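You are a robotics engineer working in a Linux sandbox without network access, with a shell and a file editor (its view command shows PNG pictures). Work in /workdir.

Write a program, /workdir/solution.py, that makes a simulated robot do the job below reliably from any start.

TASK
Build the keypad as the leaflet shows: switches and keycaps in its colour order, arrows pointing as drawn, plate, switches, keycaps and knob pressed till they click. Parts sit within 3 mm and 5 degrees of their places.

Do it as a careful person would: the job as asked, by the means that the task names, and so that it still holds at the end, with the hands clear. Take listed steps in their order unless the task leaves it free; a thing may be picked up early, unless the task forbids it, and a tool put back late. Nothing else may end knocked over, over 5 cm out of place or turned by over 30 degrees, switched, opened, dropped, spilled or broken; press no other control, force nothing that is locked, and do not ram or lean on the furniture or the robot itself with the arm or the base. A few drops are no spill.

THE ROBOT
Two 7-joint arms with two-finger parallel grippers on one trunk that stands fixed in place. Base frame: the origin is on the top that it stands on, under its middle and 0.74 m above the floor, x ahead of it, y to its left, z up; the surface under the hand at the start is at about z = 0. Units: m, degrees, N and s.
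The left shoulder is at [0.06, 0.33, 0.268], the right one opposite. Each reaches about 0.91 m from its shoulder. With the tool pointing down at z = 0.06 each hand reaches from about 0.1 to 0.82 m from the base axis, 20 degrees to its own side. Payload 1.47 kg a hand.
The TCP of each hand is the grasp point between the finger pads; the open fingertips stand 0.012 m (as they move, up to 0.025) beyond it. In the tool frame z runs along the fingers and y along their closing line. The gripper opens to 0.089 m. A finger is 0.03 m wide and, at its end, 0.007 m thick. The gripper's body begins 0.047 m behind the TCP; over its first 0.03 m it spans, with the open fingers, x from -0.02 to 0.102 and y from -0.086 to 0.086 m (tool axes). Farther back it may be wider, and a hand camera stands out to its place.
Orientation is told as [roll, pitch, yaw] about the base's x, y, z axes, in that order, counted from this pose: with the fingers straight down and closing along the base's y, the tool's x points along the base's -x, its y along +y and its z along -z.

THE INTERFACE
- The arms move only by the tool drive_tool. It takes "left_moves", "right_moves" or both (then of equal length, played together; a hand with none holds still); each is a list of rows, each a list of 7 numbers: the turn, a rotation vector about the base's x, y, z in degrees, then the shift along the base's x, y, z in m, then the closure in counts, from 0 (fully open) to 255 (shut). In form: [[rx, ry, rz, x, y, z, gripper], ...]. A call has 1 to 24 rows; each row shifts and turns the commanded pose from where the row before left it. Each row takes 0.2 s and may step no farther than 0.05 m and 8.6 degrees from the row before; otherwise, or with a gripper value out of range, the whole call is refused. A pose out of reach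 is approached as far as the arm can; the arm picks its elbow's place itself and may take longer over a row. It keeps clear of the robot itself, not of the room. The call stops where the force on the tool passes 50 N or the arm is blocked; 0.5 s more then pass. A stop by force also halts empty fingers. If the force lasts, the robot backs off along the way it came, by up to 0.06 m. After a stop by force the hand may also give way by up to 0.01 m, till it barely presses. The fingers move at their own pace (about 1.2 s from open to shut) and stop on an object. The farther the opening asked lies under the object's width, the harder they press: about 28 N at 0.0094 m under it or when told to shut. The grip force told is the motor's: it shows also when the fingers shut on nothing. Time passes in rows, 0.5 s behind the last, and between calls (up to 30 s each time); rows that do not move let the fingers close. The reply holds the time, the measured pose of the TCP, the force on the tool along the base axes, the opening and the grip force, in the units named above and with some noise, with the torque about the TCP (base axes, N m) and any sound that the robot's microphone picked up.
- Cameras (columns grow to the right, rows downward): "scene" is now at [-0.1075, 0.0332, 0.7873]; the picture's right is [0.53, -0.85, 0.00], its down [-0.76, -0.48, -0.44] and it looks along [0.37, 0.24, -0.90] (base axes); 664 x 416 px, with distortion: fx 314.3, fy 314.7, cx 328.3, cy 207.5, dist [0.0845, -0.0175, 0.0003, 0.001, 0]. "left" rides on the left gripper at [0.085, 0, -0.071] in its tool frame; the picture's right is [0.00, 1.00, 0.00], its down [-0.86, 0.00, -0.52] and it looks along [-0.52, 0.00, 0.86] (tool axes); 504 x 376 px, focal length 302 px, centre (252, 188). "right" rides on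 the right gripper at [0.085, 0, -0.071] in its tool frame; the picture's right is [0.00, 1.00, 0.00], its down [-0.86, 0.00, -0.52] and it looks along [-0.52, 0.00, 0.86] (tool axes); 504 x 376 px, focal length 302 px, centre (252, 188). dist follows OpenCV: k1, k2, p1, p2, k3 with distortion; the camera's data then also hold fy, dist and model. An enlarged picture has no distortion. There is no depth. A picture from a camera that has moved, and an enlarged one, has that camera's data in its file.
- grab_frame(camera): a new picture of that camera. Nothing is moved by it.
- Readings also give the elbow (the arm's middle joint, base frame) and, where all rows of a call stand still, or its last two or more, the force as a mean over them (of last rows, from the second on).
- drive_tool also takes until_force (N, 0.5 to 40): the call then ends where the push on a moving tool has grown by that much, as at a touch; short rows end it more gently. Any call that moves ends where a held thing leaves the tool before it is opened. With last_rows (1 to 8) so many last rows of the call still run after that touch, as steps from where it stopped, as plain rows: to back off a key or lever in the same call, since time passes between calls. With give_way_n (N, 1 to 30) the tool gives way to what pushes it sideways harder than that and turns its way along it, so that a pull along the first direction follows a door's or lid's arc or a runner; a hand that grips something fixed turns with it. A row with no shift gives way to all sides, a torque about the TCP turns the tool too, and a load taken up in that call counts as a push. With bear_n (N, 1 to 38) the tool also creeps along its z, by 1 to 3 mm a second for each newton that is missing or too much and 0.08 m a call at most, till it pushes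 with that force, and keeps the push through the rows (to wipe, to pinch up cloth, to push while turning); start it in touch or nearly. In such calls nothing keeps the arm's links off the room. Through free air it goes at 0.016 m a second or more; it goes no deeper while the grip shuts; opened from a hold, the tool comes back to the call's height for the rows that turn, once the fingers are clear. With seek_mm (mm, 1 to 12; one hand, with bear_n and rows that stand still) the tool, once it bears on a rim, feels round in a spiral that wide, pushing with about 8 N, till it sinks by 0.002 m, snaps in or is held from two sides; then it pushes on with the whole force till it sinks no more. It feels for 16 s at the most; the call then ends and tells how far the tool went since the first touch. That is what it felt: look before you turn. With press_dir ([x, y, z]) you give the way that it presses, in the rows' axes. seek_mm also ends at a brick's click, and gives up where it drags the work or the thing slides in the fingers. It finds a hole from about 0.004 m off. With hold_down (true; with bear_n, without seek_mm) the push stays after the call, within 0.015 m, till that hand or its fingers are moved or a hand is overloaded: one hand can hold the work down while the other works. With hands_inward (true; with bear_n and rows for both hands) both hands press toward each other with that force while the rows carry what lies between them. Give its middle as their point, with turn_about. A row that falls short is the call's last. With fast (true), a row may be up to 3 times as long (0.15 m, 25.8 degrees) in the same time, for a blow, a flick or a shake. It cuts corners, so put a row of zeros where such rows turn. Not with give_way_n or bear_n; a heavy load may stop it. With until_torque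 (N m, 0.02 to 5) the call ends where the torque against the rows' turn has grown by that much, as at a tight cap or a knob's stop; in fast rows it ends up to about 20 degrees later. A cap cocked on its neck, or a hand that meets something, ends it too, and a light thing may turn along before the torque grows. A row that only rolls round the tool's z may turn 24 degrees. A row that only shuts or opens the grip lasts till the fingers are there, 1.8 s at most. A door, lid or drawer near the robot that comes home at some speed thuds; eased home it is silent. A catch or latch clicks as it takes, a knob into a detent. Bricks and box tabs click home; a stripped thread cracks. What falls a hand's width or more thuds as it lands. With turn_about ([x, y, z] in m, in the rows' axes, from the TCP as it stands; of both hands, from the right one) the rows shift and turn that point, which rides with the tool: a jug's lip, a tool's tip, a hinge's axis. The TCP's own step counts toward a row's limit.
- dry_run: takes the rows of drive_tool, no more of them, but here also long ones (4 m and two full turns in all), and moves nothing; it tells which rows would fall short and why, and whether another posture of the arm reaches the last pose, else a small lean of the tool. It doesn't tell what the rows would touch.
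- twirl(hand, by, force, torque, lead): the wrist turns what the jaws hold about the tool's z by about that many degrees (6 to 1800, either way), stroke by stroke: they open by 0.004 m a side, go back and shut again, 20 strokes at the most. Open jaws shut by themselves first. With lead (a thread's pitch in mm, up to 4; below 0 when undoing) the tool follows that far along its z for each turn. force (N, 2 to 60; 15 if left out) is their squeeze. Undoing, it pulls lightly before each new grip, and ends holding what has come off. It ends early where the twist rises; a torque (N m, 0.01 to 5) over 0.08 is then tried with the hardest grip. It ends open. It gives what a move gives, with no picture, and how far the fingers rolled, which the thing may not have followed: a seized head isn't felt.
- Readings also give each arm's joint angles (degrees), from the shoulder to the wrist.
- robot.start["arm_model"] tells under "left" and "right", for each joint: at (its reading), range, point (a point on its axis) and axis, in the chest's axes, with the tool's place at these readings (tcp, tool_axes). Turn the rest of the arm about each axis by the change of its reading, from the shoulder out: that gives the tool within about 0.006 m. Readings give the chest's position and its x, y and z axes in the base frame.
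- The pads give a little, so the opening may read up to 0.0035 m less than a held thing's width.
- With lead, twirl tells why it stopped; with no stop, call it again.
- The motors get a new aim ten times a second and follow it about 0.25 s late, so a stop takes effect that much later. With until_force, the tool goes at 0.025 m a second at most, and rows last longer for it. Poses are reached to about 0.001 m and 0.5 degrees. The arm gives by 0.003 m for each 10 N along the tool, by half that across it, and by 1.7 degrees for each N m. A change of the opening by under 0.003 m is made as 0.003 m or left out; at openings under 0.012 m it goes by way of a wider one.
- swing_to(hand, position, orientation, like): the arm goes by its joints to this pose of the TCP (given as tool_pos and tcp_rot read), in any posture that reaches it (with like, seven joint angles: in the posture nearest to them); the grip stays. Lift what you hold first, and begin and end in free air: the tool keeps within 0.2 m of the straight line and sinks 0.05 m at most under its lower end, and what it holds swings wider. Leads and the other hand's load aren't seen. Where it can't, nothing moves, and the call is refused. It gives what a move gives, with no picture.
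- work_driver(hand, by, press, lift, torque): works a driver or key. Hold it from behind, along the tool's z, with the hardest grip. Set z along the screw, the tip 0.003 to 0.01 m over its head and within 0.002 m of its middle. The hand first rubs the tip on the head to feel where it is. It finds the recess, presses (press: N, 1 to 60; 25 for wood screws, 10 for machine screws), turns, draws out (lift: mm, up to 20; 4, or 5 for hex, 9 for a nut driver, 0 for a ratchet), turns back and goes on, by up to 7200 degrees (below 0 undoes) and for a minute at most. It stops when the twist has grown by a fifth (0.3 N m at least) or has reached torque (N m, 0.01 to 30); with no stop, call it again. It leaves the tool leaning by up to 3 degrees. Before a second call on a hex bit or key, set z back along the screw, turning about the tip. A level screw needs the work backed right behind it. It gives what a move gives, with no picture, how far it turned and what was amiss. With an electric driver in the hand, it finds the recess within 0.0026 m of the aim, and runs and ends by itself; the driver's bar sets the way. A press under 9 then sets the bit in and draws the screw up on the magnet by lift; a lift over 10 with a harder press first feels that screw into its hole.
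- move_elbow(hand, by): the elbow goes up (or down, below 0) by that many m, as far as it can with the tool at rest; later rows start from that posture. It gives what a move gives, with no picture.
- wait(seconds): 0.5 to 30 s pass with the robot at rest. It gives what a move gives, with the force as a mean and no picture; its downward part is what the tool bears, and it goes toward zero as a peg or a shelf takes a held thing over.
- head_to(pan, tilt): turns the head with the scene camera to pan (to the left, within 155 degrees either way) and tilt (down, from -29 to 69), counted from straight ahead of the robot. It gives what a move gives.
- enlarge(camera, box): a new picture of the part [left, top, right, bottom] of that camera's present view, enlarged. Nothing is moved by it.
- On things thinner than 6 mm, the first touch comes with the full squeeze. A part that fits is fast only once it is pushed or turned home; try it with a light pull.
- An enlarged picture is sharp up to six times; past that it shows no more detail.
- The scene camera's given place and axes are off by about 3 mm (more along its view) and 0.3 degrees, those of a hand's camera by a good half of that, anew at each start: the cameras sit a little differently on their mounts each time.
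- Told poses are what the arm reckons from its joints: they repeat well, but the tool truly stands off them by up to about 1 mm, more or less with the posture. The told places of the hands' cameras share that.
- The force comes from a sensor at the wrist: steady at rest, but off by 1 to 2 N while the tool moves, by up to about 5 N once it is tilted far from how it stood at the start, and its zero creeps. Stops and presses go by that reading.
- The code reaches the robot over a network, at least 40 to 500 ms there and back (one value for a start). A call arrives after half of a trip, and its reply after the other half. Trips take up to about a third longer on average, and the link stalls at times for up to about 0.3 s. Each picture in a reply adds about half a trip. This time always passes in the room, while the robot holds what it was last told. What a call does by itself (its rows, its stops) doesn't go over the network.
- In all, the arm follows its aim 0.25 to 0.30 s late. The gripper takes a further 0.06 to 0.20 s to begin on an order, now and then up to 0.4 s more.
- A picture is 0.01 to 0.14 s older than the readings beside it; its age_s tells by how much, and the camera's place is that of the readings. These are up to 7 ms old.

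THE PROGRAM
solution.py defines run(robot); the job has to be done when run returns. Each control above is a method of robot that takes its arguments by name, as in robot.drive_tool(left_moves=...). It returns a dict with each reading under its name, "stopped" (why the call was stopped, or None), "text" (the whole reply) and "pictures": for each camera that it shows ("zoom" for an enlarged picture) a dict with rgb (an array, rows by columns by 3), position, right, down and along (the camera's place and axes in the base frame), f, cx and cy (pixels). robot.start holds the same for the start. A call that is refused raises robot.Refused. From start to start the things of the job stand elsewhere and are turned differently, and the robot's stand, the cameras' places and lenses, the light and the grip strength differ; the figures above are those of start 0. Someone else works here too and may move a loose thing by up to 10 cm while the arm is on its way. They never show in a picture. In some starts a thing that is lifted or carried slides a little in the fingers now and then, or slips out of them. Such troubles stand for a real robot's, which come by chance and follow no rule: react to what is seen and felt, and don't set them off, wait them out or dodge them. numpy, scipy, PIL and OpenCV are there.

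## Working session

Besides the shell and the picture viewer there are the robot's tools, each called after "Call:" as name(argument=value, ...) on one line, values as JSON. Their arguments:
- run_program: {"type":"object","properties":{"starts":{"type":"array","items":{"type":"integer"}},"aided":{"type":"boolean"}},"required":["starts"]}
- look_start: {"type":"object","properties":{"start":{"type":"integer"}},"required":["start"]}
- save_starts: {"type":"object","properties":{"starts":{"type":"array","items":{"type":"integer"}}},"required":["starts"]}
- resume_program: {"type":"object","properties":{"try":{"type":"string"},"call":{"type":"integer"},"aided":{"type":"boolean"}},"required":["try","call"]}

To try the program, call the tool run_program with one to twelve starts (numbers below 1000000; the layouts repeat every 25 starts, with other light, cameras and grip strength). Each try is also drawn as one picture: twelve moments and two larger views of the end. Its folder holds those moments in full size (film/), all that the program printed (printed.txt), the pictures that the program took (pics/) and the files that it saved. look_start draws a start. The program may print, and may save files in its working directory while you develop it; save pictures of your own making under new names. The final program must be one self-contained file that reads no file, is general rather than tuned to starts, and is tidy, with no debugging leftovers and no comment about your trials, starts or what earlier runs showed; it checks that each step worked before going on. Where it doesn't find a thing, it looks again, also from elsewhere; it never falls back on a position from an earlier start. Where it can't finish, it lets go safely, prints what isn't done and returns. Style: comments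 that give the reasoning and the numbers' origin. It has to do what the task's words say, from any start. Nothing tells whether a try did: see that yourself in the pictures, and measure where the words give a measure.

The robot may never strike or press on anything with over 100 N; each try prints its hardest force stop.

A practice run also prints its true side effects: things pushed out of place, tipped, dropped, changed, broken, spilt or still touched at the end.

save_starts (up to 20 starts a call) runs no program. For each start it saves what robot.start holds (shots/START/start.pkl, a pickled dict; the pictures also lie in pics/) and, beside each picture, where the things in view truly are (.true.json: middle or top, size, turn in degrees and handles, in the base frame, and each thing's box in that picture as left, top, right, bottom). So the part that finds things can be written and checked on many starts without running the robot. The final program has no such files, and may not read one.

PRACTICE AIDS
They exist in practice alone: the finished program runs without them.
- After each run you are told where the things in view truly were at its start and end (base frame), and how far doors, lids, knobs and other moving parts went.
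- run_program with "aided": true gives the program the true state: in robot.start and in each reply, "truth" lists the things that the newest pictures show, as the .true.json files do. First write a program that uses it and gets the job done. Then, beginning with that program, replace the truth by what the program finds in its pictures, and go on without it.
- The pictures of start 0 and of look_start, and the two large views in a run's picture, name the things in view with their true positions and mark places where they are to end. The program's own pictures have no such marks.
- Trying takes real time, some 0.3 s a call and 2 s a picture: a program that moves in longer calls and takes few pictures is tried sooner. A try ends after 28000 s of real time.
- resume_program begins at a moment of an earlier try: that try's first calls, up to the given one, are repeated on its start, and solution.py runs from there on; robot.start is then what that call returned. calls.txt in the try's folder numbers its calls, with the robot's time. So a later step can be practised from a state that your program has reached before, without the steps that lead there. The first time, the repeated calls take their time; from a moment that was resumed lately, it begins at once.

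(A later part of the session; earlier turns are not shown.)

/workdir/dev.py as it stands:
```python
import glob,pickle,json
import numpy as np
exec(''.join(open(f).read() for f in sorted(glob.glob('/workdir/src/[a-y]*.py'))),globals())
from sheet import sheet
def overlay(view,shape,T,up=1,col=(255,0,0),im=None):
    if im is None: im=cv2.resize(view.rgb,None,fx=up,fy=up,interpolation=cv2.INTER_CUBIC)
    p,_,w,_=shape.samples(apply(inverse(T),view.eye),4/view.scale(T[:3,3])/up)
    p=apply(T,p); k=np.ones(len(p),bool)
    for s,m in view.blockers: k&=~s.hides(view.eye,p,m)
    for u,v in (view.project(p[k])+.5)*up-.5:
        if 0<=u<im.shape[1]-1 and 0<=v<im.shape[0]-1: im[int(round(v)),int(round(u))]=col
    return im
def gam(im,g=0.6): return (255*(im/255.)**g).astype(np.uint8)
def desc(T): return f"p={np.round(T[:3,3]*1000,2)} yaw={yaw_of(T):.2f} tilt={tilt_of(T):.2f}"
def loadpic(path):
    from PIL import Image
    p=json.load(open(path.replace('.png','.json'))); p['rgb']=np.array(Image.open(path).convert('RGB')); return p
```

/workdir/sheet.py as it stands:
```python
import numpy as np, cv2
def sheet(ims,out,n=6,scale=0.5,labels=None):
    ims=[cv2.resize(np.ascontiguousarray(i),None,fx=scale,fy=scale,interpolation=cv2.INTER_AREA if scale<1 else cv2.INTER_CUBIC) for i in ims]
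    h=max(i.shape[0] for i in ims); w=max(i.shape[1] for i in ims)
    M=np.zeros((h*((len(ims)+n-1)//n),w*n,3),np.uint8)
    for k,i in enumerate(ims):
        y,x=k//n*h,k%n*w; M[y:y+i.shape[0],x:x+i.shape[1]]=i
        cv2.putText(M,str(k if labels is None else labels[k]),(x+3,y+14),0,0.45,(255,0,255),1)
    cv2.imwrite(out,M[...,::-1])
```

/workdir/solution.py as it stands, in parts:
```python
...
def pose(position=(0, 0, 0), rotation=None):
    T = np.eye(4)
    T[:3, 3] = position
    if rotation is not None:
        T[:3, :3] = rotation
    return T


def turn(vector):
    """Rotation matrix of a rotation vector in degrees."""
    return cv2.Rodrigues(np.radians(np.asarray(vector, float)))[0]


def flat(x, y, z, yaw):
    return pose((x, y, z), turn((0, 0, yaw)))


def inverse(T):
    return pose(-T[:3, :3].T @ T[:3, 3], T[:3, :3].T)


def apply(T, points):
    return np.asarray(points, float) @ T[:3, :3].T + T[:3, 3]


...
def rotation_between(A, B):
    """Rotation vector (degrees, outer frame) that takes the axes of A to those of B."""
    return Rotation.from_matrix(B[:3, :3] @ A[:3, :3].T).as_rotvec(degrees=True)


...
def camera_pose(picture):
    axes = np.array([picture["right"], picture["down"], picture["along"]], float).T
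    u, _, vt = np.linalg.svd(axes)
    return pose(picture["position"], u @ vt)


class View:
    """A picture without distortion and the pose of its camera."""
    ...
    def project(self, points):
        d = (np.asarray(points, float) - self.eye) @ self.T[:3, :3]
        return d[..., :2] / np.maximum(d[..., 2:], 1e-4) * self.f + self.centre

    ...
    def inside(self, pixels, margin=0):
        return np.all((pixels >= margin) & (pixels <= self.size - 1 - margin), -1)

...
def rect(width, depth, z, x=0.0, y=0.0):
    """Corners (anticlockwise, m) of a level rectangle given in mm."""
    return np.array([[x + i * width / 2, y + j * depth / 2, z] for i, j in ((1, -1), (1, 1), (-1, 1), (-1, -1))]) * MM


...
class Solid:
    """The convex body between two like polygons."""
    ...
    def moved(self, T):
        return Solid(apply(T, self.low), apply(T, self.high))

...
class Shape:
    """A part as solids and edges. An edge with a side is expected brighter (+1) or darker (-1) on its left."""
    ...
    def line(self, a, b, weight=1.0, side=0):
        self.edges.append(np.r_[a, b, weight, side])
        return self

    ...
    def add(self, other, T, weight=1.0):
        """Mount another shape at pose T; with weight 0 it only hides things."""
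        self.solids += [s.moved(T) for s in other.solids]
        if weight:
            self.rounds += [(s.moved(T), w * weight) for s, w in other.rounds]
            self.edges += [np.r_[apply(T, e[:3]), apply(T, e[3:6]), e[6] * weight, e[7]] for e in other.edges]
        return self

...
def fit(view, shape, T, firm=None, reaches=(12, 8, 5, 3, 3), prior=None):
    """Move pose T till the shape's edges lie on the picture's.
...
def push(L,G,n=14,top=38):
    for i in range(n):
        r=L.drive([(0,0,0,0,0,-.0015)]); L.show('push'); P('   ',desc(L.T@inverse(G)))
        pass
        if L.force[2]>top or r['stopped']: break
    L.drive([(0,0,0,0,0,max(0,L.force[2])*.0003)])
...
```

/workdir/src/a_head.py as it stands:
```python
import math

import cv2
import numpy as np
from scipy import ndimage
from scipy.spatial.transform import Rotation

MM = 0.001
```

```bash
cd /workdir && cat $(ls -d runs/* | tail -1)/log.txt | cut -c1-220
```

```text
calib [2.28 0.26 1.12] 0.855721345189555
at (2.5, 0, 0) # 8 t 20.2 [404.6 375.9  33.3] -105.8 0.3 F [0.  0.  0.2] M [-0.01, 0.0, 0.0] op 0.0297 0.0  []
gripped # 9 t 21.7 [404.7 375.8  33.5] -105.8 0.3 F [0.17 0.1  0.11] M [0.0, -0.02, 0.0] op 0.0182 21.0  []
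up # 10 t 22.8 [404.5 375.9  63.7] -105.8 0.3 F [ 0.3  0.  -0.2] M [-0.01, 0.05, 0.0] op 0.0182 20.4  []
held p=[405.22 375.65  36.82] yaw=-106.37 tilt=0.70 0.8402440298978271 expected p=[404.93 375.52  35.8 ] yaw=-106.05 tilt=0.13 want p=[404.6  375.71   6.  ] yaw=-106.05 tilt=0.00
{'name': 'teal keycap', 'centre': [0.405, 0.375, 0.042], 'size': [0.018, 0.018, 0.011], 'yaw': -106.0, 'tilt': 0, 'foot_top_z': [0.036, 0.047]}
at (4, 0, 0) # 20 t 34.2 [404.7 376.6  35.6] -106.3 0.3 F [0.  0.  0.2] M [0.0, 0.0, 0.01] op 0.03 0.0  []
gripped # 21 t 35.9 [404.5 376.5  35.4] -106.3 0.3 F [-0.03 -0.04  0.23] M [0.01, 0.03, 0.01] op 0.0172 22.1  []
up # 22 t 37.0 [404.1 376.5  65.1] -106.3 0.3 F [ 0.3  0.3 -0.1] M [-0.06, 0.04, 0.01] op 0.0172 22.1  []
held p=[404.83 376.61  36.66] yaw=-106.26 tilt=0.02 0.8509509793726996 expected p=[404.62 376.77  35.34] yaw=-106.28 tilt=0.12 want p=[404.5  376.67   6.  ] yaw=-106.29 tilt=0.00
{'name': 'teal keycap', 'centre': [0.404, 0.376, 0.042], 'size': [0.018, 0.018, 0.011], 'yaw': -106.0, 'tilt': 0, 'foot_top_z': [0.036, 0.047]}
at (6, 0, 0) # 32 t 48.9 [405.3 377.9  36.8] -106.3 0.2 F [-0.1 -0.2 -0.1] M [0.03, -0.01, 0.01] op 0.03 0.1  []
gripped # 33 t 50.6 [405.1 377.8  36.7] -106.3 0.2 F [ 0.09 -0.21  0.06] M [0.02, -0.01, 0.01] op 0.0165 19.7  []
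up # 34 t 51.7 [405.4 377.8  67.5] -106.4 0.3 F [0.3 0.2 0.3] M [-0.03, 0.05, 0.0] op 0.0165 20.1  []
held p=[405.53 377.01  37.43] yaw=-106.82 tilt=0.80 0.8426759587977835 expected p=[405.16 377.62  36.46] yaw=-106.39 tilt=0.09 want p=[404.63 377.42   6.  ] yaw=-106.37 tilt=0.00
{'name': 'teal keycap', 'centre': [0.405, 0.376, 0.042], 'size': [0.018, 0.018, 0.011], 'yaw': -106.0, 'tilt': 1, 'foot_top_z': [0.037, 0.048]}
at (0.8, 20, -12) # 44 t 63.8 [403.3 373.5  34.7] -106.9 19.9 F [ 0.3  0.  -0.4] M [-0.01, 0.05, -0.01] op 0.0297 0.0  []
gripped # 45 t 65.5 [403.7 374.   35.1] -106.9 19.8 F [0.33 0.31 0.32] M [0.05, 0.03, -0.01] op 0.0182 23.4  []
up # 46 t 66.6 [403.5 373.1  64.6] -106.9 19.9 F [ 0.5 -0.2 -0.4] M [0.0, 0.09, -0.01] op 0.0182 23.2  []
held p=[404.83 376.74  36.15] yaw=-106.71 tilt=0.27 0.8669177725821312 expected p=[405.7  376.64  35.32] yaw=-106.76 tilt=0.15 want p=[405.84 377.24   6.  ] yaw=-106.76 tilt=0.00
{'name': 'teal keycap', 'centre': [0.404, 0.376, 0.041], 'size': [0.018, 0.018, 0.011], 'yaw': -106.0, 'tilt': 1, 'foot_top_z': [0.036, 0.047]}
at (0.8, 20, -6) # 56 t 79.2 [406.  379.5  34.4] -106.9 20.0 F [ 0.1 -0.1  0.8] M [0.01, 0.05, 0.01] op 0.0304 0.0  []
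gripped # 57 t 80.9 [405.8 379.7  34.8] -106.9 20.0 F [-0.66  0.32  1.  ] M [0.03, 0.08, 0.0] op 0.0182 24.3  []
up # 58 t 82.0 [406.2 379.5  64.5] -106.9 19.9 F [ 0.2 -0.2 -0.4] M [0.01, 0.03, -0.01] op 0.0182 24.2  []
held p=[405.02 376.62  35.84] yaw=-107.58 tilt=1.64 0.8427349890599702 expected p=[405.37 376.84  34.84] yaw=-106.90 tilt=0.11 want p=[405.36 376.94   6.  ] yaw=-106.91 tilt=0.00
{'name': 'teal keycap', 'centre': [0.404, 0.376, 0.041], 'size': [0.018, 0.018, 0.011], 'yaw': -107.0, 'tilt': 1, 'foot_top_z': [0.035, 0.047]}
at (0.8, 20, 0) # 68 t 94.7 [407.4 384.2  34.3] -107.3 20.3 F [-0.1 -0.2 -0.2] M [0.04, -0.01, 0.01] op 0.0304 0.0  []
gripped # 69 t 96.4 [408.3 384.8  34.9] -107.4 20.2 F [-0.58  0.18  0.42] M [0.06, 0.05, -0.01] op 0.0175 22.9  []
up # 70 t 97.5 [407.6 383.7  64.2] -107.4 20.2 F [0.3 0.  0. ] M [0.02, 0.03, -0.02] op 0.0175 22.4  []
held p=[405.42 375.51  35.67] yaw=-106.27 tilt=0.12 0.8590097848744814 expected p=[404.81 375.69  34.74] yaw=-107.46 tilt=0.04 want p=[405.2 376.5   6. ] yaw=-107.44 tilt=0.00
{'name': 'teal keycap', 'centre': [0.405, 0.375, 0.041], 'size': [0.018, 0.018, 0.011], 'yaw': -106.0, 'tilt': 0, 'foot_top_z': [0.035, 0.047]}
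at (0.8, 12, 8) # 80 t 109.7 [408.4 388.5  34.5] -106.6 12.1 F [ 0.1 -0.1 -0.3] M [0.01, 0.02, 0.01] op 0.03 0.1  []
gripped # 81 t 111.1 [408.3 388.5  34.6] -106.6 12.0 F [ 0.   -0.09 -0.12] M [-0.02, 0.01, 0.01] op 0.0172 16.8  []
up # 82 t 112.2 [408.2 388.4  64.2] -106.7 12.0 F [ 0.  -0.3 -0.7] M [0.02, 0.01, 0.01] op 0.0172 16.8  []
held p=[405.53 375.55  36.29] yaw=-105.62 tilt=0.29 0.867461945899475 expected p=[406.33 375.5   35.28] yaw=-106.49 tilt=0.10 want p=[405.69 375.68   6.  ] yaw=-106.44 tilt=0.00
{'name': 'teal keycap', 'centre': [0.405, 0.375, 0.042], 'size': [0.018, 0.018, 0.011], 'yaw': -105.0, 'tilt': 0, 'foot_top_z': [0.036, 0.047]}
own -20 180 [-1.9, -35.7, 23.7, 163.7, 17.4, 50.8, -13.6] [(10, ['135rob']), (15, ['105rob']), (20, ['90rob']), (25, ['85rob']), (30, ['85rob']), (40, ['80rob'])]
own -20 150 [4.2, -34.1, 16.8, 163.4, 12.3, 50.3, -39.8] [(10, ['130rob']), (15, ['105rob']), (20, ['95rob']), (25, ['95rob']), (30, ['95rob']), (40, ['90rob'])]
own -20 135 [7.3, -33.6, 13.7, 163.4, 9.9, 50.0, -52.7] [(10, ['130rob']), (15, ['105rob']), (20, ['100rob']), (25, ['100rob']), (30, ['95rob']), (40, ['95rob'])]
own -20 90 [15.2, -33.1, 5.2, 164.0, 3.9, 49.0, -92.7] [(10, ['135rob']), (15, ['135rob']), (20, ['120rob']), (25, ['110rob']), (30, ['100rob']), (40, ['100rob'])]
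own -80 180 [40.2, -42.5, 42.3, 162.3, 32.8, 56.4, -25.8] [(10, ['125the']), (15, ['105rob']), (20, ['80rob']), (25, ['75rob']), (30, ['75rob']), (40, ['75rob'])]
own -80 150 [45.1, -39.5, 36.6, 162.4, 28.0, 54.7, -52.4] [(10, ['140rob']), (15, ['105rob']), (20, ['80rob']), (25, ['75rob']), (30, ['75rob']), (40, ['175rob'])]
own -80 135 [48.3, -38.3, 34.1, 162.8, 25.2, 53.4, -64.5] [(10, ['140rob']), (15, ['105rob']), (20, ['85rob']), (25, ['85rob']), (30, ['90rob']), (40, ['175rob'])]
own -80 90 [57.8, -35.6, 23.7, 163.4, 17.7, 51.3, -103.5] [(10, ['135rob']), (15, ['115rob']), (20, ['110rob']), (25, ['95rob']), (30, ['90rob']), (40, ['85rob'])]
[-112.1, 9.8, 2.3, 80.0, -0.3, 90.2, 0.3]
other -80 225 [31.7, 20.2, 43.4, 114.4, -17.6, 51.8, 119.3] [(0, ['115oth']), (10, ['105rob']), (15, ['95rob']), (20, ['90rob']), (25, ['85rob']), (30, ['85rob'])]
other -80 90 [6.2, 48.1, 79.9, 111.2, -51.7, 68.3, -84.1] [(0, ['135rob']), (10, ['120rob']), (15, ['115rob']), (20, ['105rob']), (25, ['95rob']), (30, ['90rob'])]
other -80 270 [24.4, 23.3, 51.7, 113.9, -22.5, 53.4, 77.7] [(0, ['135rob']), (10, ['120rob']), (15, ['115rob']), (20, ['105rob']), (25, ['95rob']), (30, ['90rob'])]
other -50 180 [34.6, 19.1, 40.0, 114.7, -15.6, 51.3, 132.9] [(0, ['120rob']), (10, ['100rob']), (15, ['90rob']), (20, ['85rob']), (25, ['80rob']), (30, ['80rob'])]
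other -50 225 [27.6, 22.1, 48.2, 114.0, -20.7, 52.7, 91.4] [(0, ['125rob']), (10, ['110rob']), (15, ['105rob']), (20, ['95rob']), (25, ['95rob']), (30, ['95rob'])]
other -50 90 [5.8, 53.1, 82.9, 110.4, -56.2, 72.3, -111.7] [(0, ['145rob']), (10, ['130rob']), (15, ['125rob']), (20, ['115rob']), (25, ['105rob']), (30, ['95rob'])]
other -50 270 [20.3, 26.2, 56.8, 113.5, -26.7, 54.5, 50.4] [(0, ['145rob']), (10, ['130rob']), (15, ['125rob']), (20, ['115rob']), (25, ['105rob']), (30, ['95rob'])]
other -20 180 [30.6, 20.6, 44.7, 114.3, -18.3, 52.2, 105.0] [(0, ['135oth']), (10, ['105rob']), (15, ['95rob']), (20, ['90rob']), (25, ['85rob']), (30, ['85rob'])]
other -20 135 [36.2, 19.2, 38.4, 114.2, -15.0, 51.6, 147.2] [(0, ['135oth']), (10, ['110rob']), (15, ['100rob']), (20, ['100rob']), (25, ['100rob']), (30, ['95rob'])]
other -20 225 [23.1, 24.0, 53.3, 114.2, -24.0, 53.2, 63.9] [(0, ['135oth']), (10, ['115rob']), (15, ['105rob']), (20, ['100rob']), (25, ['100rob']), (30, ['100rob'])]
other -20 270 [16.2, 29.0, 62.0, 113.5, -30.9, 56.0, 23.1] [(0, ['150rob']), (10, ['135rob']), (15, ['130rob']), (20, ['120rob']), (25, ['110rob']), (30, ['100rob'])]
```

```bash
cd /workdir
cat > src/e_hand.py <<'E'


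# ---------------------------------------------------------------------------
# One arm with its gripper and camera
# ---------------------------------------------------------------------------

DOWN = np.diag([-1.0, 1.0, -1.0])  # the tool's axes at roll = pitch = yaw = 0
FULL_OPENING = 0.0888
PICTURE = np.array([504, 376])


def tool_pose(x, y, z, yaw, lean=0.0):
    """A tool that points down; a positive lean tips it about the closing line so that the camera's side rises."""
    return pose((x, y, z), turn((0, 0, yaw)) @ turn((0, lean, 0)) @ DOWN)


def raised(T, height):
    return pose((0, 0, height)) @ T


def tip_reach(opening):
    """How far the fingertips stand beyond the TCP: they swing on links 55 mm long, from 12 mm open to 24 mm shut."""
    return math.sqrt(0.055 ** 2 - (0.0355 - (FULL_OPENING - opening) / 2) ** 2) - 0.030


def finger_marks():
    """Edges of the fully open fingers in the tool frame (mm), with the side on which the brighter table lies."""
    shape = Shape()
    for hand in (1, -1):
        for a, b, side in (((-10, 44.4, 11), (10, 44.4, 11), 1), ((15, 52.14, -4), (15, 52.14, 7), -1),
                           ((14.95, 46.6, 11.2), (14.95, 50.6, 11.2), 1), ((-14.28, 44.4, -8), (-14.28, 44.4, 5), 1)):
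            shape.line(np.multiply(a, (MM, hand * MM, MM)), np.multiply(b, (MM, hand * MM, MM)), 1, side * hand)
    return shape


def row_between(A, B):
    return np.r_[rotation_between(A, B), B[:3, 3] - A[:3, 3]]


def stepped(T, row):
    return pose(T[:3, 3] + row[3:], turn(row[:3]) @ T[:3, :3])


class Hand:
    """T is the measured pose of the tool, aim the commanded one, which rows are counted from."""

    def __init__(self, robot, name):
        self.robot, self.name = robot, name
        self.base = np.array(robot.start["arm_model"][name]["point"][0][:2])
        self.counts = 0
        self.snaps = 0
        self.read(robot.start)
        self.aim = self.T
        picture = robot.start["pictures"][name]
        self.focal = float(picture["f"])
        self.mount = self.told_mount = inverse(self.T) @ camera_pose(picture)

    def read(self, reply):
        angles = reply[self.name + "_tcp_rot"]
        self.T = pose(reply[self.name + "_tool_pos"], Rotation.from_euler("xyz", angles, True).as_matrix() @ DOWN)
        self.opening = reply[self.name + "_opening"]
        self.joints = reply[self.name + "_joint angles"]
        self.force = np.array(reply[self.name + "_wrist_force"])
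        self.snaps += len(re.findall("snap|click", reply.get("heard") or ""))

    def drive(self, rows, loaded=False, **options):
        """Play rows and tell whether all were reached; loaded says that the arm is meant to be bent by a push."""
        for first in range(0, len(rows), 24):
            chunk = rows[first:first + 24]
            moves = [[*map(float, row), self.counts] for row in chunk]
            reply = self.robot.drive_tool(**{self.name + "_moves": moves}, **options)
            self.read(reply)
            if reply["stopped"] or any("out of reach" in key for key in reply):
                self.aim = self.T
                return False
            for row in chunk:
                self.aim = stepped(self.aim, row)
            if not loaded:
                # Each stop scatters by 0.3 mm about the aim, so the aim is known best as a running mean.
                error = row_between(self.aim, self.T)
                astray = np.linalg.norm(error[3:]) > 2 * MM or np.linalg.norm(error[:3]) > 1.5
                self.aim = self.T if astray else stepped(self.aim, 0.3 * error)
        return True

    def move(self, *poses, step=0.04, **options):
        """Go through poses on straight lines, in rows of at most step metres and 8 degrees."""
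        rows = []
        for A, B in zip((self.aim, *poses), poses):
            row = row_between(A, B)
            count = max(1, math.ceil(np.linalg.norm(row[:3]) / 8), math.ceil(np.linalg.norm(row[3:]) / step))
            rows += [row / count] * count
        return self.drive(rows, **options)

    def lower(self, T, force):
        """Go slowly to T; True if something was touched on the way."""
        return not self.move(T, step=2.5 * MM, until_force=force)

    def rise(self, height):
        return self.move(raised(self.aim, height), step=0.02)

    def set_opening(self, opening):
        self.counts = round(255 * (1 - opening / FULL_OPENING))

    def grip(self, opening):
        self.set_opening(opening)
        self.drive([np.zeros(6)])

    def can_follow(self, poses):
        """Ask the robot whether the arm gets through these poses without meeting a joint's end or itself."""
        if len(poses) > 24:
            poses = [poses[round(i)] for i in np.linspace(0, len(poses) - 3, 22)] + poses[-2:]
        moves = [[*map(float, row_between(A, B)), self.counts] for A, B in zip((self.aim, *poses), poses)]
        try:
            reply = self.robot.dry_run(**{self.name + "_moves": moves})
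        except self.robot.Refused:
            return False
        return not any("would fall short" in key for key in reply)

    def polar(self, T):
        """Radius, bearing and height of tool poses about the arm's own axis, and the tool's yaw less that bearing."""
        x, y = T[..., 0, 3] - self.base[0], T[..., 1, 3] - self.base[1]
        bearing = np.degrees(np.arctan2(y, x))
        yaw = np.degrees(np.arctan2(-T[..., 1, 0] - T[..., 0, 1], T[..., 1, 1] - T[..., 0, 0]))
        return np.stack([np.hypot(x, y), bearing, T[..., 2, 3], (yaw - bearing) % 360], -1)

    def arc(self, A, B):
        """Poses from A to B round the arm's own axis, so that the last joint never passes its end."""
        ends = self.polar(np.array([A, B]))
        tilts = [rotation_between(pose(rotation=DOWN), flat(0, 0, 0, -e[1] - e[3]) @ T) for e, T in zip(ends, (A, B))]
        radius, bearing, height, twist = ends[1] - ends[0]
        length = np.linalg.norm([radius, math.radians(bearing) * ends[:, 0].max(), height])
        angle = np.linalg.norm([bearing + twist, *(tilts[1] - tilts[0])])
        count = math.ceil(max(length / 0.03, angle / 7.5, abs(twist) / 12, 1e-3))
        poses = []
        for share in np.arange(1, count + 1) / count:
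            radius, bearing, height, twist = ends[0] + share * (ends[1] - ends[0])
            place = flat(*self.base, height, bearing) @ flat(radius, 0, 0, twist)
            poses.append(place @ pose(rotation=turn(tilts[0] + share * (tilts[1] - tilts[0])) @ DOWN))
        return poses

    def upright_elbow(self):
        """The elbow drifts sideways over many moves and uses up the last joint's range; put it back on top."""
        if abs(self.joints[2]) < 15:
            return
        _, bearing, _, twist = self.polar(self.T)
        like = [-bearing, self.joints[1], 0, self.joints[3], 0, self.joints[5], twist - 180]
        angles = Rotation.from_matrix(self.T[:3, :3] @ DOWN).as_euler("xyz", True)
        try:
            self.read(self.robot.swing_to(hand=self.name, position=self.T[:3, 3].tolist(), orientation=angles.tolist(),
                                          like=[float(angle) for angle in like]))
        except self.robot.Refused:
            return
        self.aim = self.T

    def fingers(self, T, opening):
        """The fingers as solids with a margin, for telling what they hide."""
        tip, gap = tip_reach(opening) / MM + 0.5, opening / MM / 2
        solids = []
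        for side in (1, -1):
            solids.append(Solid(rect(30, 13, tip - 45, 0, side * (gap + 6.5)), rect(30, 8, tip, 0, side * (gap + 4))))
            solids.append(Solid(rect(24, 40, tip - 75, 0, side * (gap + 23)), rect(24, 16, tip - 28, 0, side * (gap + 11))))
        return [(solid.moved(T), 0.3 * MM) for solid in solids]

    def picture(self, box=None):
        if box is None:
            picture = self.robot.grab_frame(camera=self.name)["pictures"][self.name]
        else:
            picture = self.robot.enlarge(camera=self.name, box=[round(float(v)) for v in box])["pictures"]["zoom"]
        # The picture tells the pose to more places than the readings do.
        self.T = camera_pose(picture) @ inverse(self.told_mount)
        view = View(picture, self.T @ self.mount)
        view.blockers = self.fingers(self.T, self.opening)
        return view

    def pixels(self, T, points):
        """Where points would lie in the plain picture with the tool at T."""
        d = apply(inverse(T @ self.mount), points)
        return d[..., :2] / np.maximum(d[..., 2:], 1e-3) * self.focal + PICTURE / 2

    def look(self, points, margin=1.3):
        """A picture enlarged round the points, by six times at most."""
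        pixels = np.clip(self.pixels(self.T, points), 0, PICTURE)
        low, high = pixels.min(0), pixels.max(0)
        half = PICTURE / 2 * np.clip(np.max((high - low) / PICTURE) * margin, 1 / 6, 1)
        middle = np.clip((low + high) / 2, half, PICTURE - half)
        return self.picture((*(middle - half), *(middle + half)))

    def calibrate(self):
        """Find how the camera sits on its mount from the open fingers; returns how well they were seen."""
        view = self.picture((72, 110, 432, 376))
        view.blockers = []
        seen, quality = fit(view, finger_marks(), self.T, (0.004, 0.004, 0.004, 0.02, 0.02, 0.02), (14, 10, 6, 4, 3))
        self.mount = inverse(seen) @ self.T @ self.mount
        return quality
E
sed -i 's/^import math$/import math\nimport re/' src/a_head.py
cat > ex/s1.py <<'E'
import pickle
def run(robot):
    log=open('log.txt','w'); out=dict(start={k:v for k,v in robot.start.items() if k!='pictures'},views=[])
    L=Hand(robot,'left'); R=Hand(robot,'right')
    R.move(*R.arc(R.aim,raised(R.aim,.04))); R.move(*R.arc(R.aim,tool_pose(.3,-.5,.34,R.polar(R.T)[3]-35)))
    L.rise(.04)
    for x,y,yaw in ((.31,.45,-90),(.31,.22,90),(.30,-.02,90)):
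        T=tool_pose(0,0,0,yaw,31); T=pose(np.array([x,y,.40])-(T@L.mount)[:3,3])@T
        ok=L.move(*L.arc(L.aim,T)); print(ok,L.joints,file=log); L.upright_elbow(); print(L.joints,np.round(row_between(T,L.T),4),file=log)
        q=L.calibrate(); print(q,np.round(L.mount[:3,3]/MM,2),file=log)
        r=robot.grab_frame(camera='left'); p=r['pictures']['left']; L.T=camera_pose(p)@inverse(L.told_mount)
        d=dict(pic=p,T=L.T,mount=L.mount,truth=r['truth'],zooms=[]); out['views'].append(d)
        v=View(p,L.T@L.mount)
        for t in r['truth']:
            if any(k in t['name'] for k in('key','knob','plate','lens')) and 'holder' not in t['name']:
                c=np.array(t['centre']); px=v.project(c)
                if v.inside(px,15) and abs(c[1]-y)<.135 or (y<0 and c[1]<0 and v.inside(px,15)):
                    s=np.array(t['size']).max()/2+.004; pts=c+np.array([[s,s,0],[-s,-s,0],[s,-s,0],[-s,s,0]]); z=L.look(pts,1.1)
                    d['zooms'].append((t,dict(rgb=z.rgb,f=z.f,cx=z.centre[0]+.5,cy=z.centre[1]+.5),z.T))
    r=robot.enlarge(camera='scene',box=[166,0,664,312]); out['scene']=r['pictures']['zoom']; out['scene_truth']=r['truth']
    pickle.dump(out,open('survey.pkl','wb'))
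E
cat src/[a-e]*.py ex/s1.py > solution.py
```

```text
(no output)
```

Call:
run_program(starts=[2,9], aided=true)

```text
start 2: the program ran to its end; ended at 29 s after 30 calls; force stops 0; side effects: none; picture: runs/020_start2/film.png
truly, at the start (base frame, m): keypad case middle [0.203, 0.164, 0.01], turned 5.0 degrees; keypad board middle [0.112, -0.052, 0.017], turned -121.0 degrees; switch plate middle [0.217, 0.027, 0.017], turned -96.0 degrees; red key switch middle [0.372, 0.222, 0.008], turned 153.0 degrees; blue key switch middle [0.325, 0.253, 0.008], turned -65.0 degrees; brown key switch middle [0.345, 0.421, 0.014], turned 9.0 degrees; green keycap middle [0.332, 0.33, 0.012], turned 116.0 degrees; orange keycap middle [0.058, 0.13, 0.006], turned 57.0 degrees; purple keycap middle [0.306, 0.149, 0.006], turned 79.0 degrees; teal keycap middle [0.277, 0.472, 0.006], turned 95.0 degrees; volume knob middle [0.107, 0.203, 0.008], turned -78.0 degrees; phone case pack middle [0.698, -0.034, 0.248], turned -90.0 degrees; leaflet middle [0.499, 0.188, 0.133], turned -90.0 degrees; earphone pack middle [0.687, -0.187, 0.248], turned -90.0 degrees; switch holder middle [0.248, 0.359, 0.003], turned -88.0 degrees; plate holder middle [0.217, 0.027, 0.007], turned -96.0 degrees
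truly, at the end (base frame, m): keypad case middle [0.203, 0.164, 0.01], turned 5.0 degrees; keypad board middle [0.112, -0.052, 0.017], turned -121.0 degrees; switch plate middle [0.217, 0.027, 0.017], turned -96.0 degrees; red key switch middle [0.372, 0.222, 0.008], turned 153.0 degrees; blue key switch middle [0.325, 0.253, 0.008], turned -65.0 degrees; brown key switch middle [0.345, 0.421, 0.014], turned 9.0 degrees; yellow key switch middle [0.259, 0.396, 0.014], turned -66.0 degrees; green keycap middle [0.332, 0.33, 0.012], turned 116.0 degrees; orange keycap middle [0.058, 0.13, 0.006], turned 57.0 degrees; purple keycap middle [0.306, 0.149, 0.006], turned 79.0 degrees; teal keycap middle [0.277, 0.472, 0.006], turned 95.0 degrees; volume knob middle [0.107, 0.203, 0.008], turned -78.0 degrees; plate holder middle [0.217, 0.027, 0.007], turned -96.0 degrees; clear dome middle [0.295, -0.503, 0.026], turned -90.0 degrees; leaflet middle [0.499, 0.188, 0.133], turned -90.0 degrees; leaflet middle [0.499, -0.4, 0.133], turned -90.0 degrees

start 9: the program ran to its end; ended at 35 s after 31 calls; force stops 0; side effects: none; picture: runs/020_start9/film.png
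truly, at the start (base frame, m): keypad case middle [0.15, 0.261, 0.01], turned 89.0 degrees; keypad board middle [0.196, -0.148, 0.02], turned 28.0 degrees; switch plate middle [0.299, -0.101, 0.017], turned -97.0 degrees; red key switch middle [0.095, 0.099, 0.008], turned -120.0 degrees; blue key switch middle [0.268, 0.36, 0.008], turned -170.0 degrees; brown key switch middle [0.32, 0.264, 0.014], turned -65.0 degrees; yellow key switch middle [0.431, 0.077, 0.008], turned 64.0 degrees; green keycap middle [0.136, -0.052, 0.006], turned -161.0 degrees; orange keycap middle [0.373, 0.019, 0.006], turned 86.0 degrees; purple keycap middle [0.526, 0.352, 0.006], turned -40.0 degrees; teal keycap middle [0.382, 0.12, 0.006], turned -166.0 degrees; volume knob middle [0.14, 0.061, 0.008], turned 72.0 degrees; leaflet middle [0.596, 0.106, 0.133], turned -91.0 degrees; plate holder middle [0.299, -0.101, 0.007], turned -97.0 degrees; phone case pack middle [0.798, -0.134, 0.248], turned -90.0 degrees; switch holder middle [0.318, 0.239, 0.003], turned -91.0 degrees
truly, at the end (base frame, m): keypad case middle [0.15, 0.261, 0.01], turned 89.0 degrees; keypad board middle [0.196, -0.148, 0.02], turned 28.0 degrees; switch plate middle [0.299, -0.101, 0.017], turned -97.0 degrees; red key switch middle [0.095, 0.099, 0.008], turned -120.0 degrees; blue key switch middle [0.268, 0.36, 0.008], turned -170.0 degrees; brown key switch middle [0.32, 0.264, 0.014], turned -65.0 degrees; yellow key switch middle [0.431, 0.077, 0.008], turned 64.0 degrees; green keycap middle [0.136, -0.052, 0.006], turned -161.0 degrees; orange keycap middle [0.373, 0.019, 0.006], turned 86.0 degrees; purple keycap middle [0.526, 0.352, 0.006], turned -40.0 degrees; teal keycap middle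 [0.382, 0.12, 0.006], turned -166.0 degrees; volume knob middle [0.14, 0.061, 0.008], turned 72.0 degrees; plate holder middle [0.299, -0.101, 0.007], turned -97.0 degrees; clear dome middle [0.395, -0.603, 0.026], turned -90.0 degrees; camera parts holder middle [0.33, -0.645, 0.003], turned -90.0 degrees; switch holder middle [0.318, 0.239, 0.003], turned -91.0 degrees
```

```bash
cd /workdir; cat runs/020*/log.txt; python3 - <<'E'
from dev import *
import glob
ims=[]
for f in sorted(glob.glob('runs/020*/survey.pkl')):
    D=pickle.load(open(f,'rb')); ims+=[v['pic']['rgb'] for v in D['views']]+[cv2.resize(D['scene']['rgb'],(504,376))]
sheet(ims,'v/a.png',4,1)
E
```

```text
True [-25.7, -51.9, 24.4, 149.2, -12.2, 75.3, 83.4]
[-13.0, -48.1, 15.3, 148.6, -20.0, 78.0, 91.8] [-1.000e-04  8.570e-02  2.515e-01 -6.000e-04  1.100e-03  1.000e-04]
0.8544569826913768 [ 8.497e+01  3.000e-02 -7.042e+01]
True [65.9, -80.6, -46.4, 147.7, -24.5, 81.5, -47.2]
[26.4, -52.7, -26.6, 149.0, 10.2, 75.7, -84.0] [-1.018e-01 -3.422e-01 -3.937e-01 -0.000e+00 -3.000e-04 -4.000e-04]
0.9147882748147025 [ 8.493e+01  6.000e-02 -7.039e+01]
True [44.4, -32.4, -1.8, 144.0, 28.4, 50.2, -62.5]
[44.4, -32.4, -1.8, 144.0, 28.4, 50.2, -62.5] [ 1.004e-01  1.713e-01 -4.029e-01 -1.000e-04 -9.000e-04 -0.000e+00]
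0.9192757770675136 [ 8.502e+01  4.000e-02 -7.042e+01]
True [-19.3, -50.0, 20.1, 149.2, -16.3, 76.2, 87.8]
[-13.6, -48.5, 16.1, 148.9, -19.7, 77.5, 91.5] [ 0.2001 -0.1711 -0.0033  0.0005  0.0003 -0.0004]
0.9756809809422927 [ 84.51  -1.2  -69.41]
True [65.6, -80.8, -46.1, 147.7, -24.1, 81.8, -47.0]
[26.4, -53.1, -26.5, 149.0, 10.1, 76.1, -83.7] [-1.011e-01 -2.566e-01 -3.453e-01 -3.000e-04 -2.000e-04 -6.000e-04]
0.9688097131303233 [ 84.51  -1.19 -69.44]
True [44.3, -32.9, -1.6, 143.9, 28.4, 50.8, -62.1]
[44.3, -32.9, -1.6, 143.9, 28.4, 50.8, -62.1] [ 2.000e-04  2.572e-01 -2.545e-01 -8.000e-04  0.000e+00  1.300e-03]
0.9940640645749843 [ 84.5   -1.2  -69.39]
```

View /workdir/v/a.png

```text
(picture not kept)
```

```bash
cd /workdir && python3 - <<'E'
s=open('src/e_hand.py').read()
s=s.replace("""        _, bearing, _, twist = self.polar(self.T)
""","""        _, bearing, _, twist = self.polar(self.T @ WRIST)
""").replace("PICTURE = np.array([504, 376])\n","PICTURE = np.array([504, 376])\nWRIST = pose((0, 0, -0.247))  # where the last joints meet, in the tool frame\n")
open('src/e_hand.py','w').write(s)
s=open('ex/s1.py').read()
s=s.replace("((.31,.45,-90),(.31,.22,90),(.30,-.02,90))","((.31,.37,-90),(.31,.28,90),(.30,.03,90))").replace("if v.inside(px,15) and abs(c[1]-y)<.135 or (y<0 and c[1]<0 and v.inside(px,15)):","if v.inside(px,15) and px[1]<225 and (t['name'] not in done or np.random.rand()<.3):\n                    done.add(t['name'])").replace("    L.rise(.04)","    L.rise(.04); done=set()")
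s=s.replace("    r=robot.enlarge(camera='scene',box=[166,0,664,312]); out['scene']=r['pictures']['zoom']; out['scene_truth']=r['truth']\n","")
open('ex/s1.py','w').write(s)
E
cat src/[a-e]*.py ex/s1.py > solution.py
```

```text
(no output)
```

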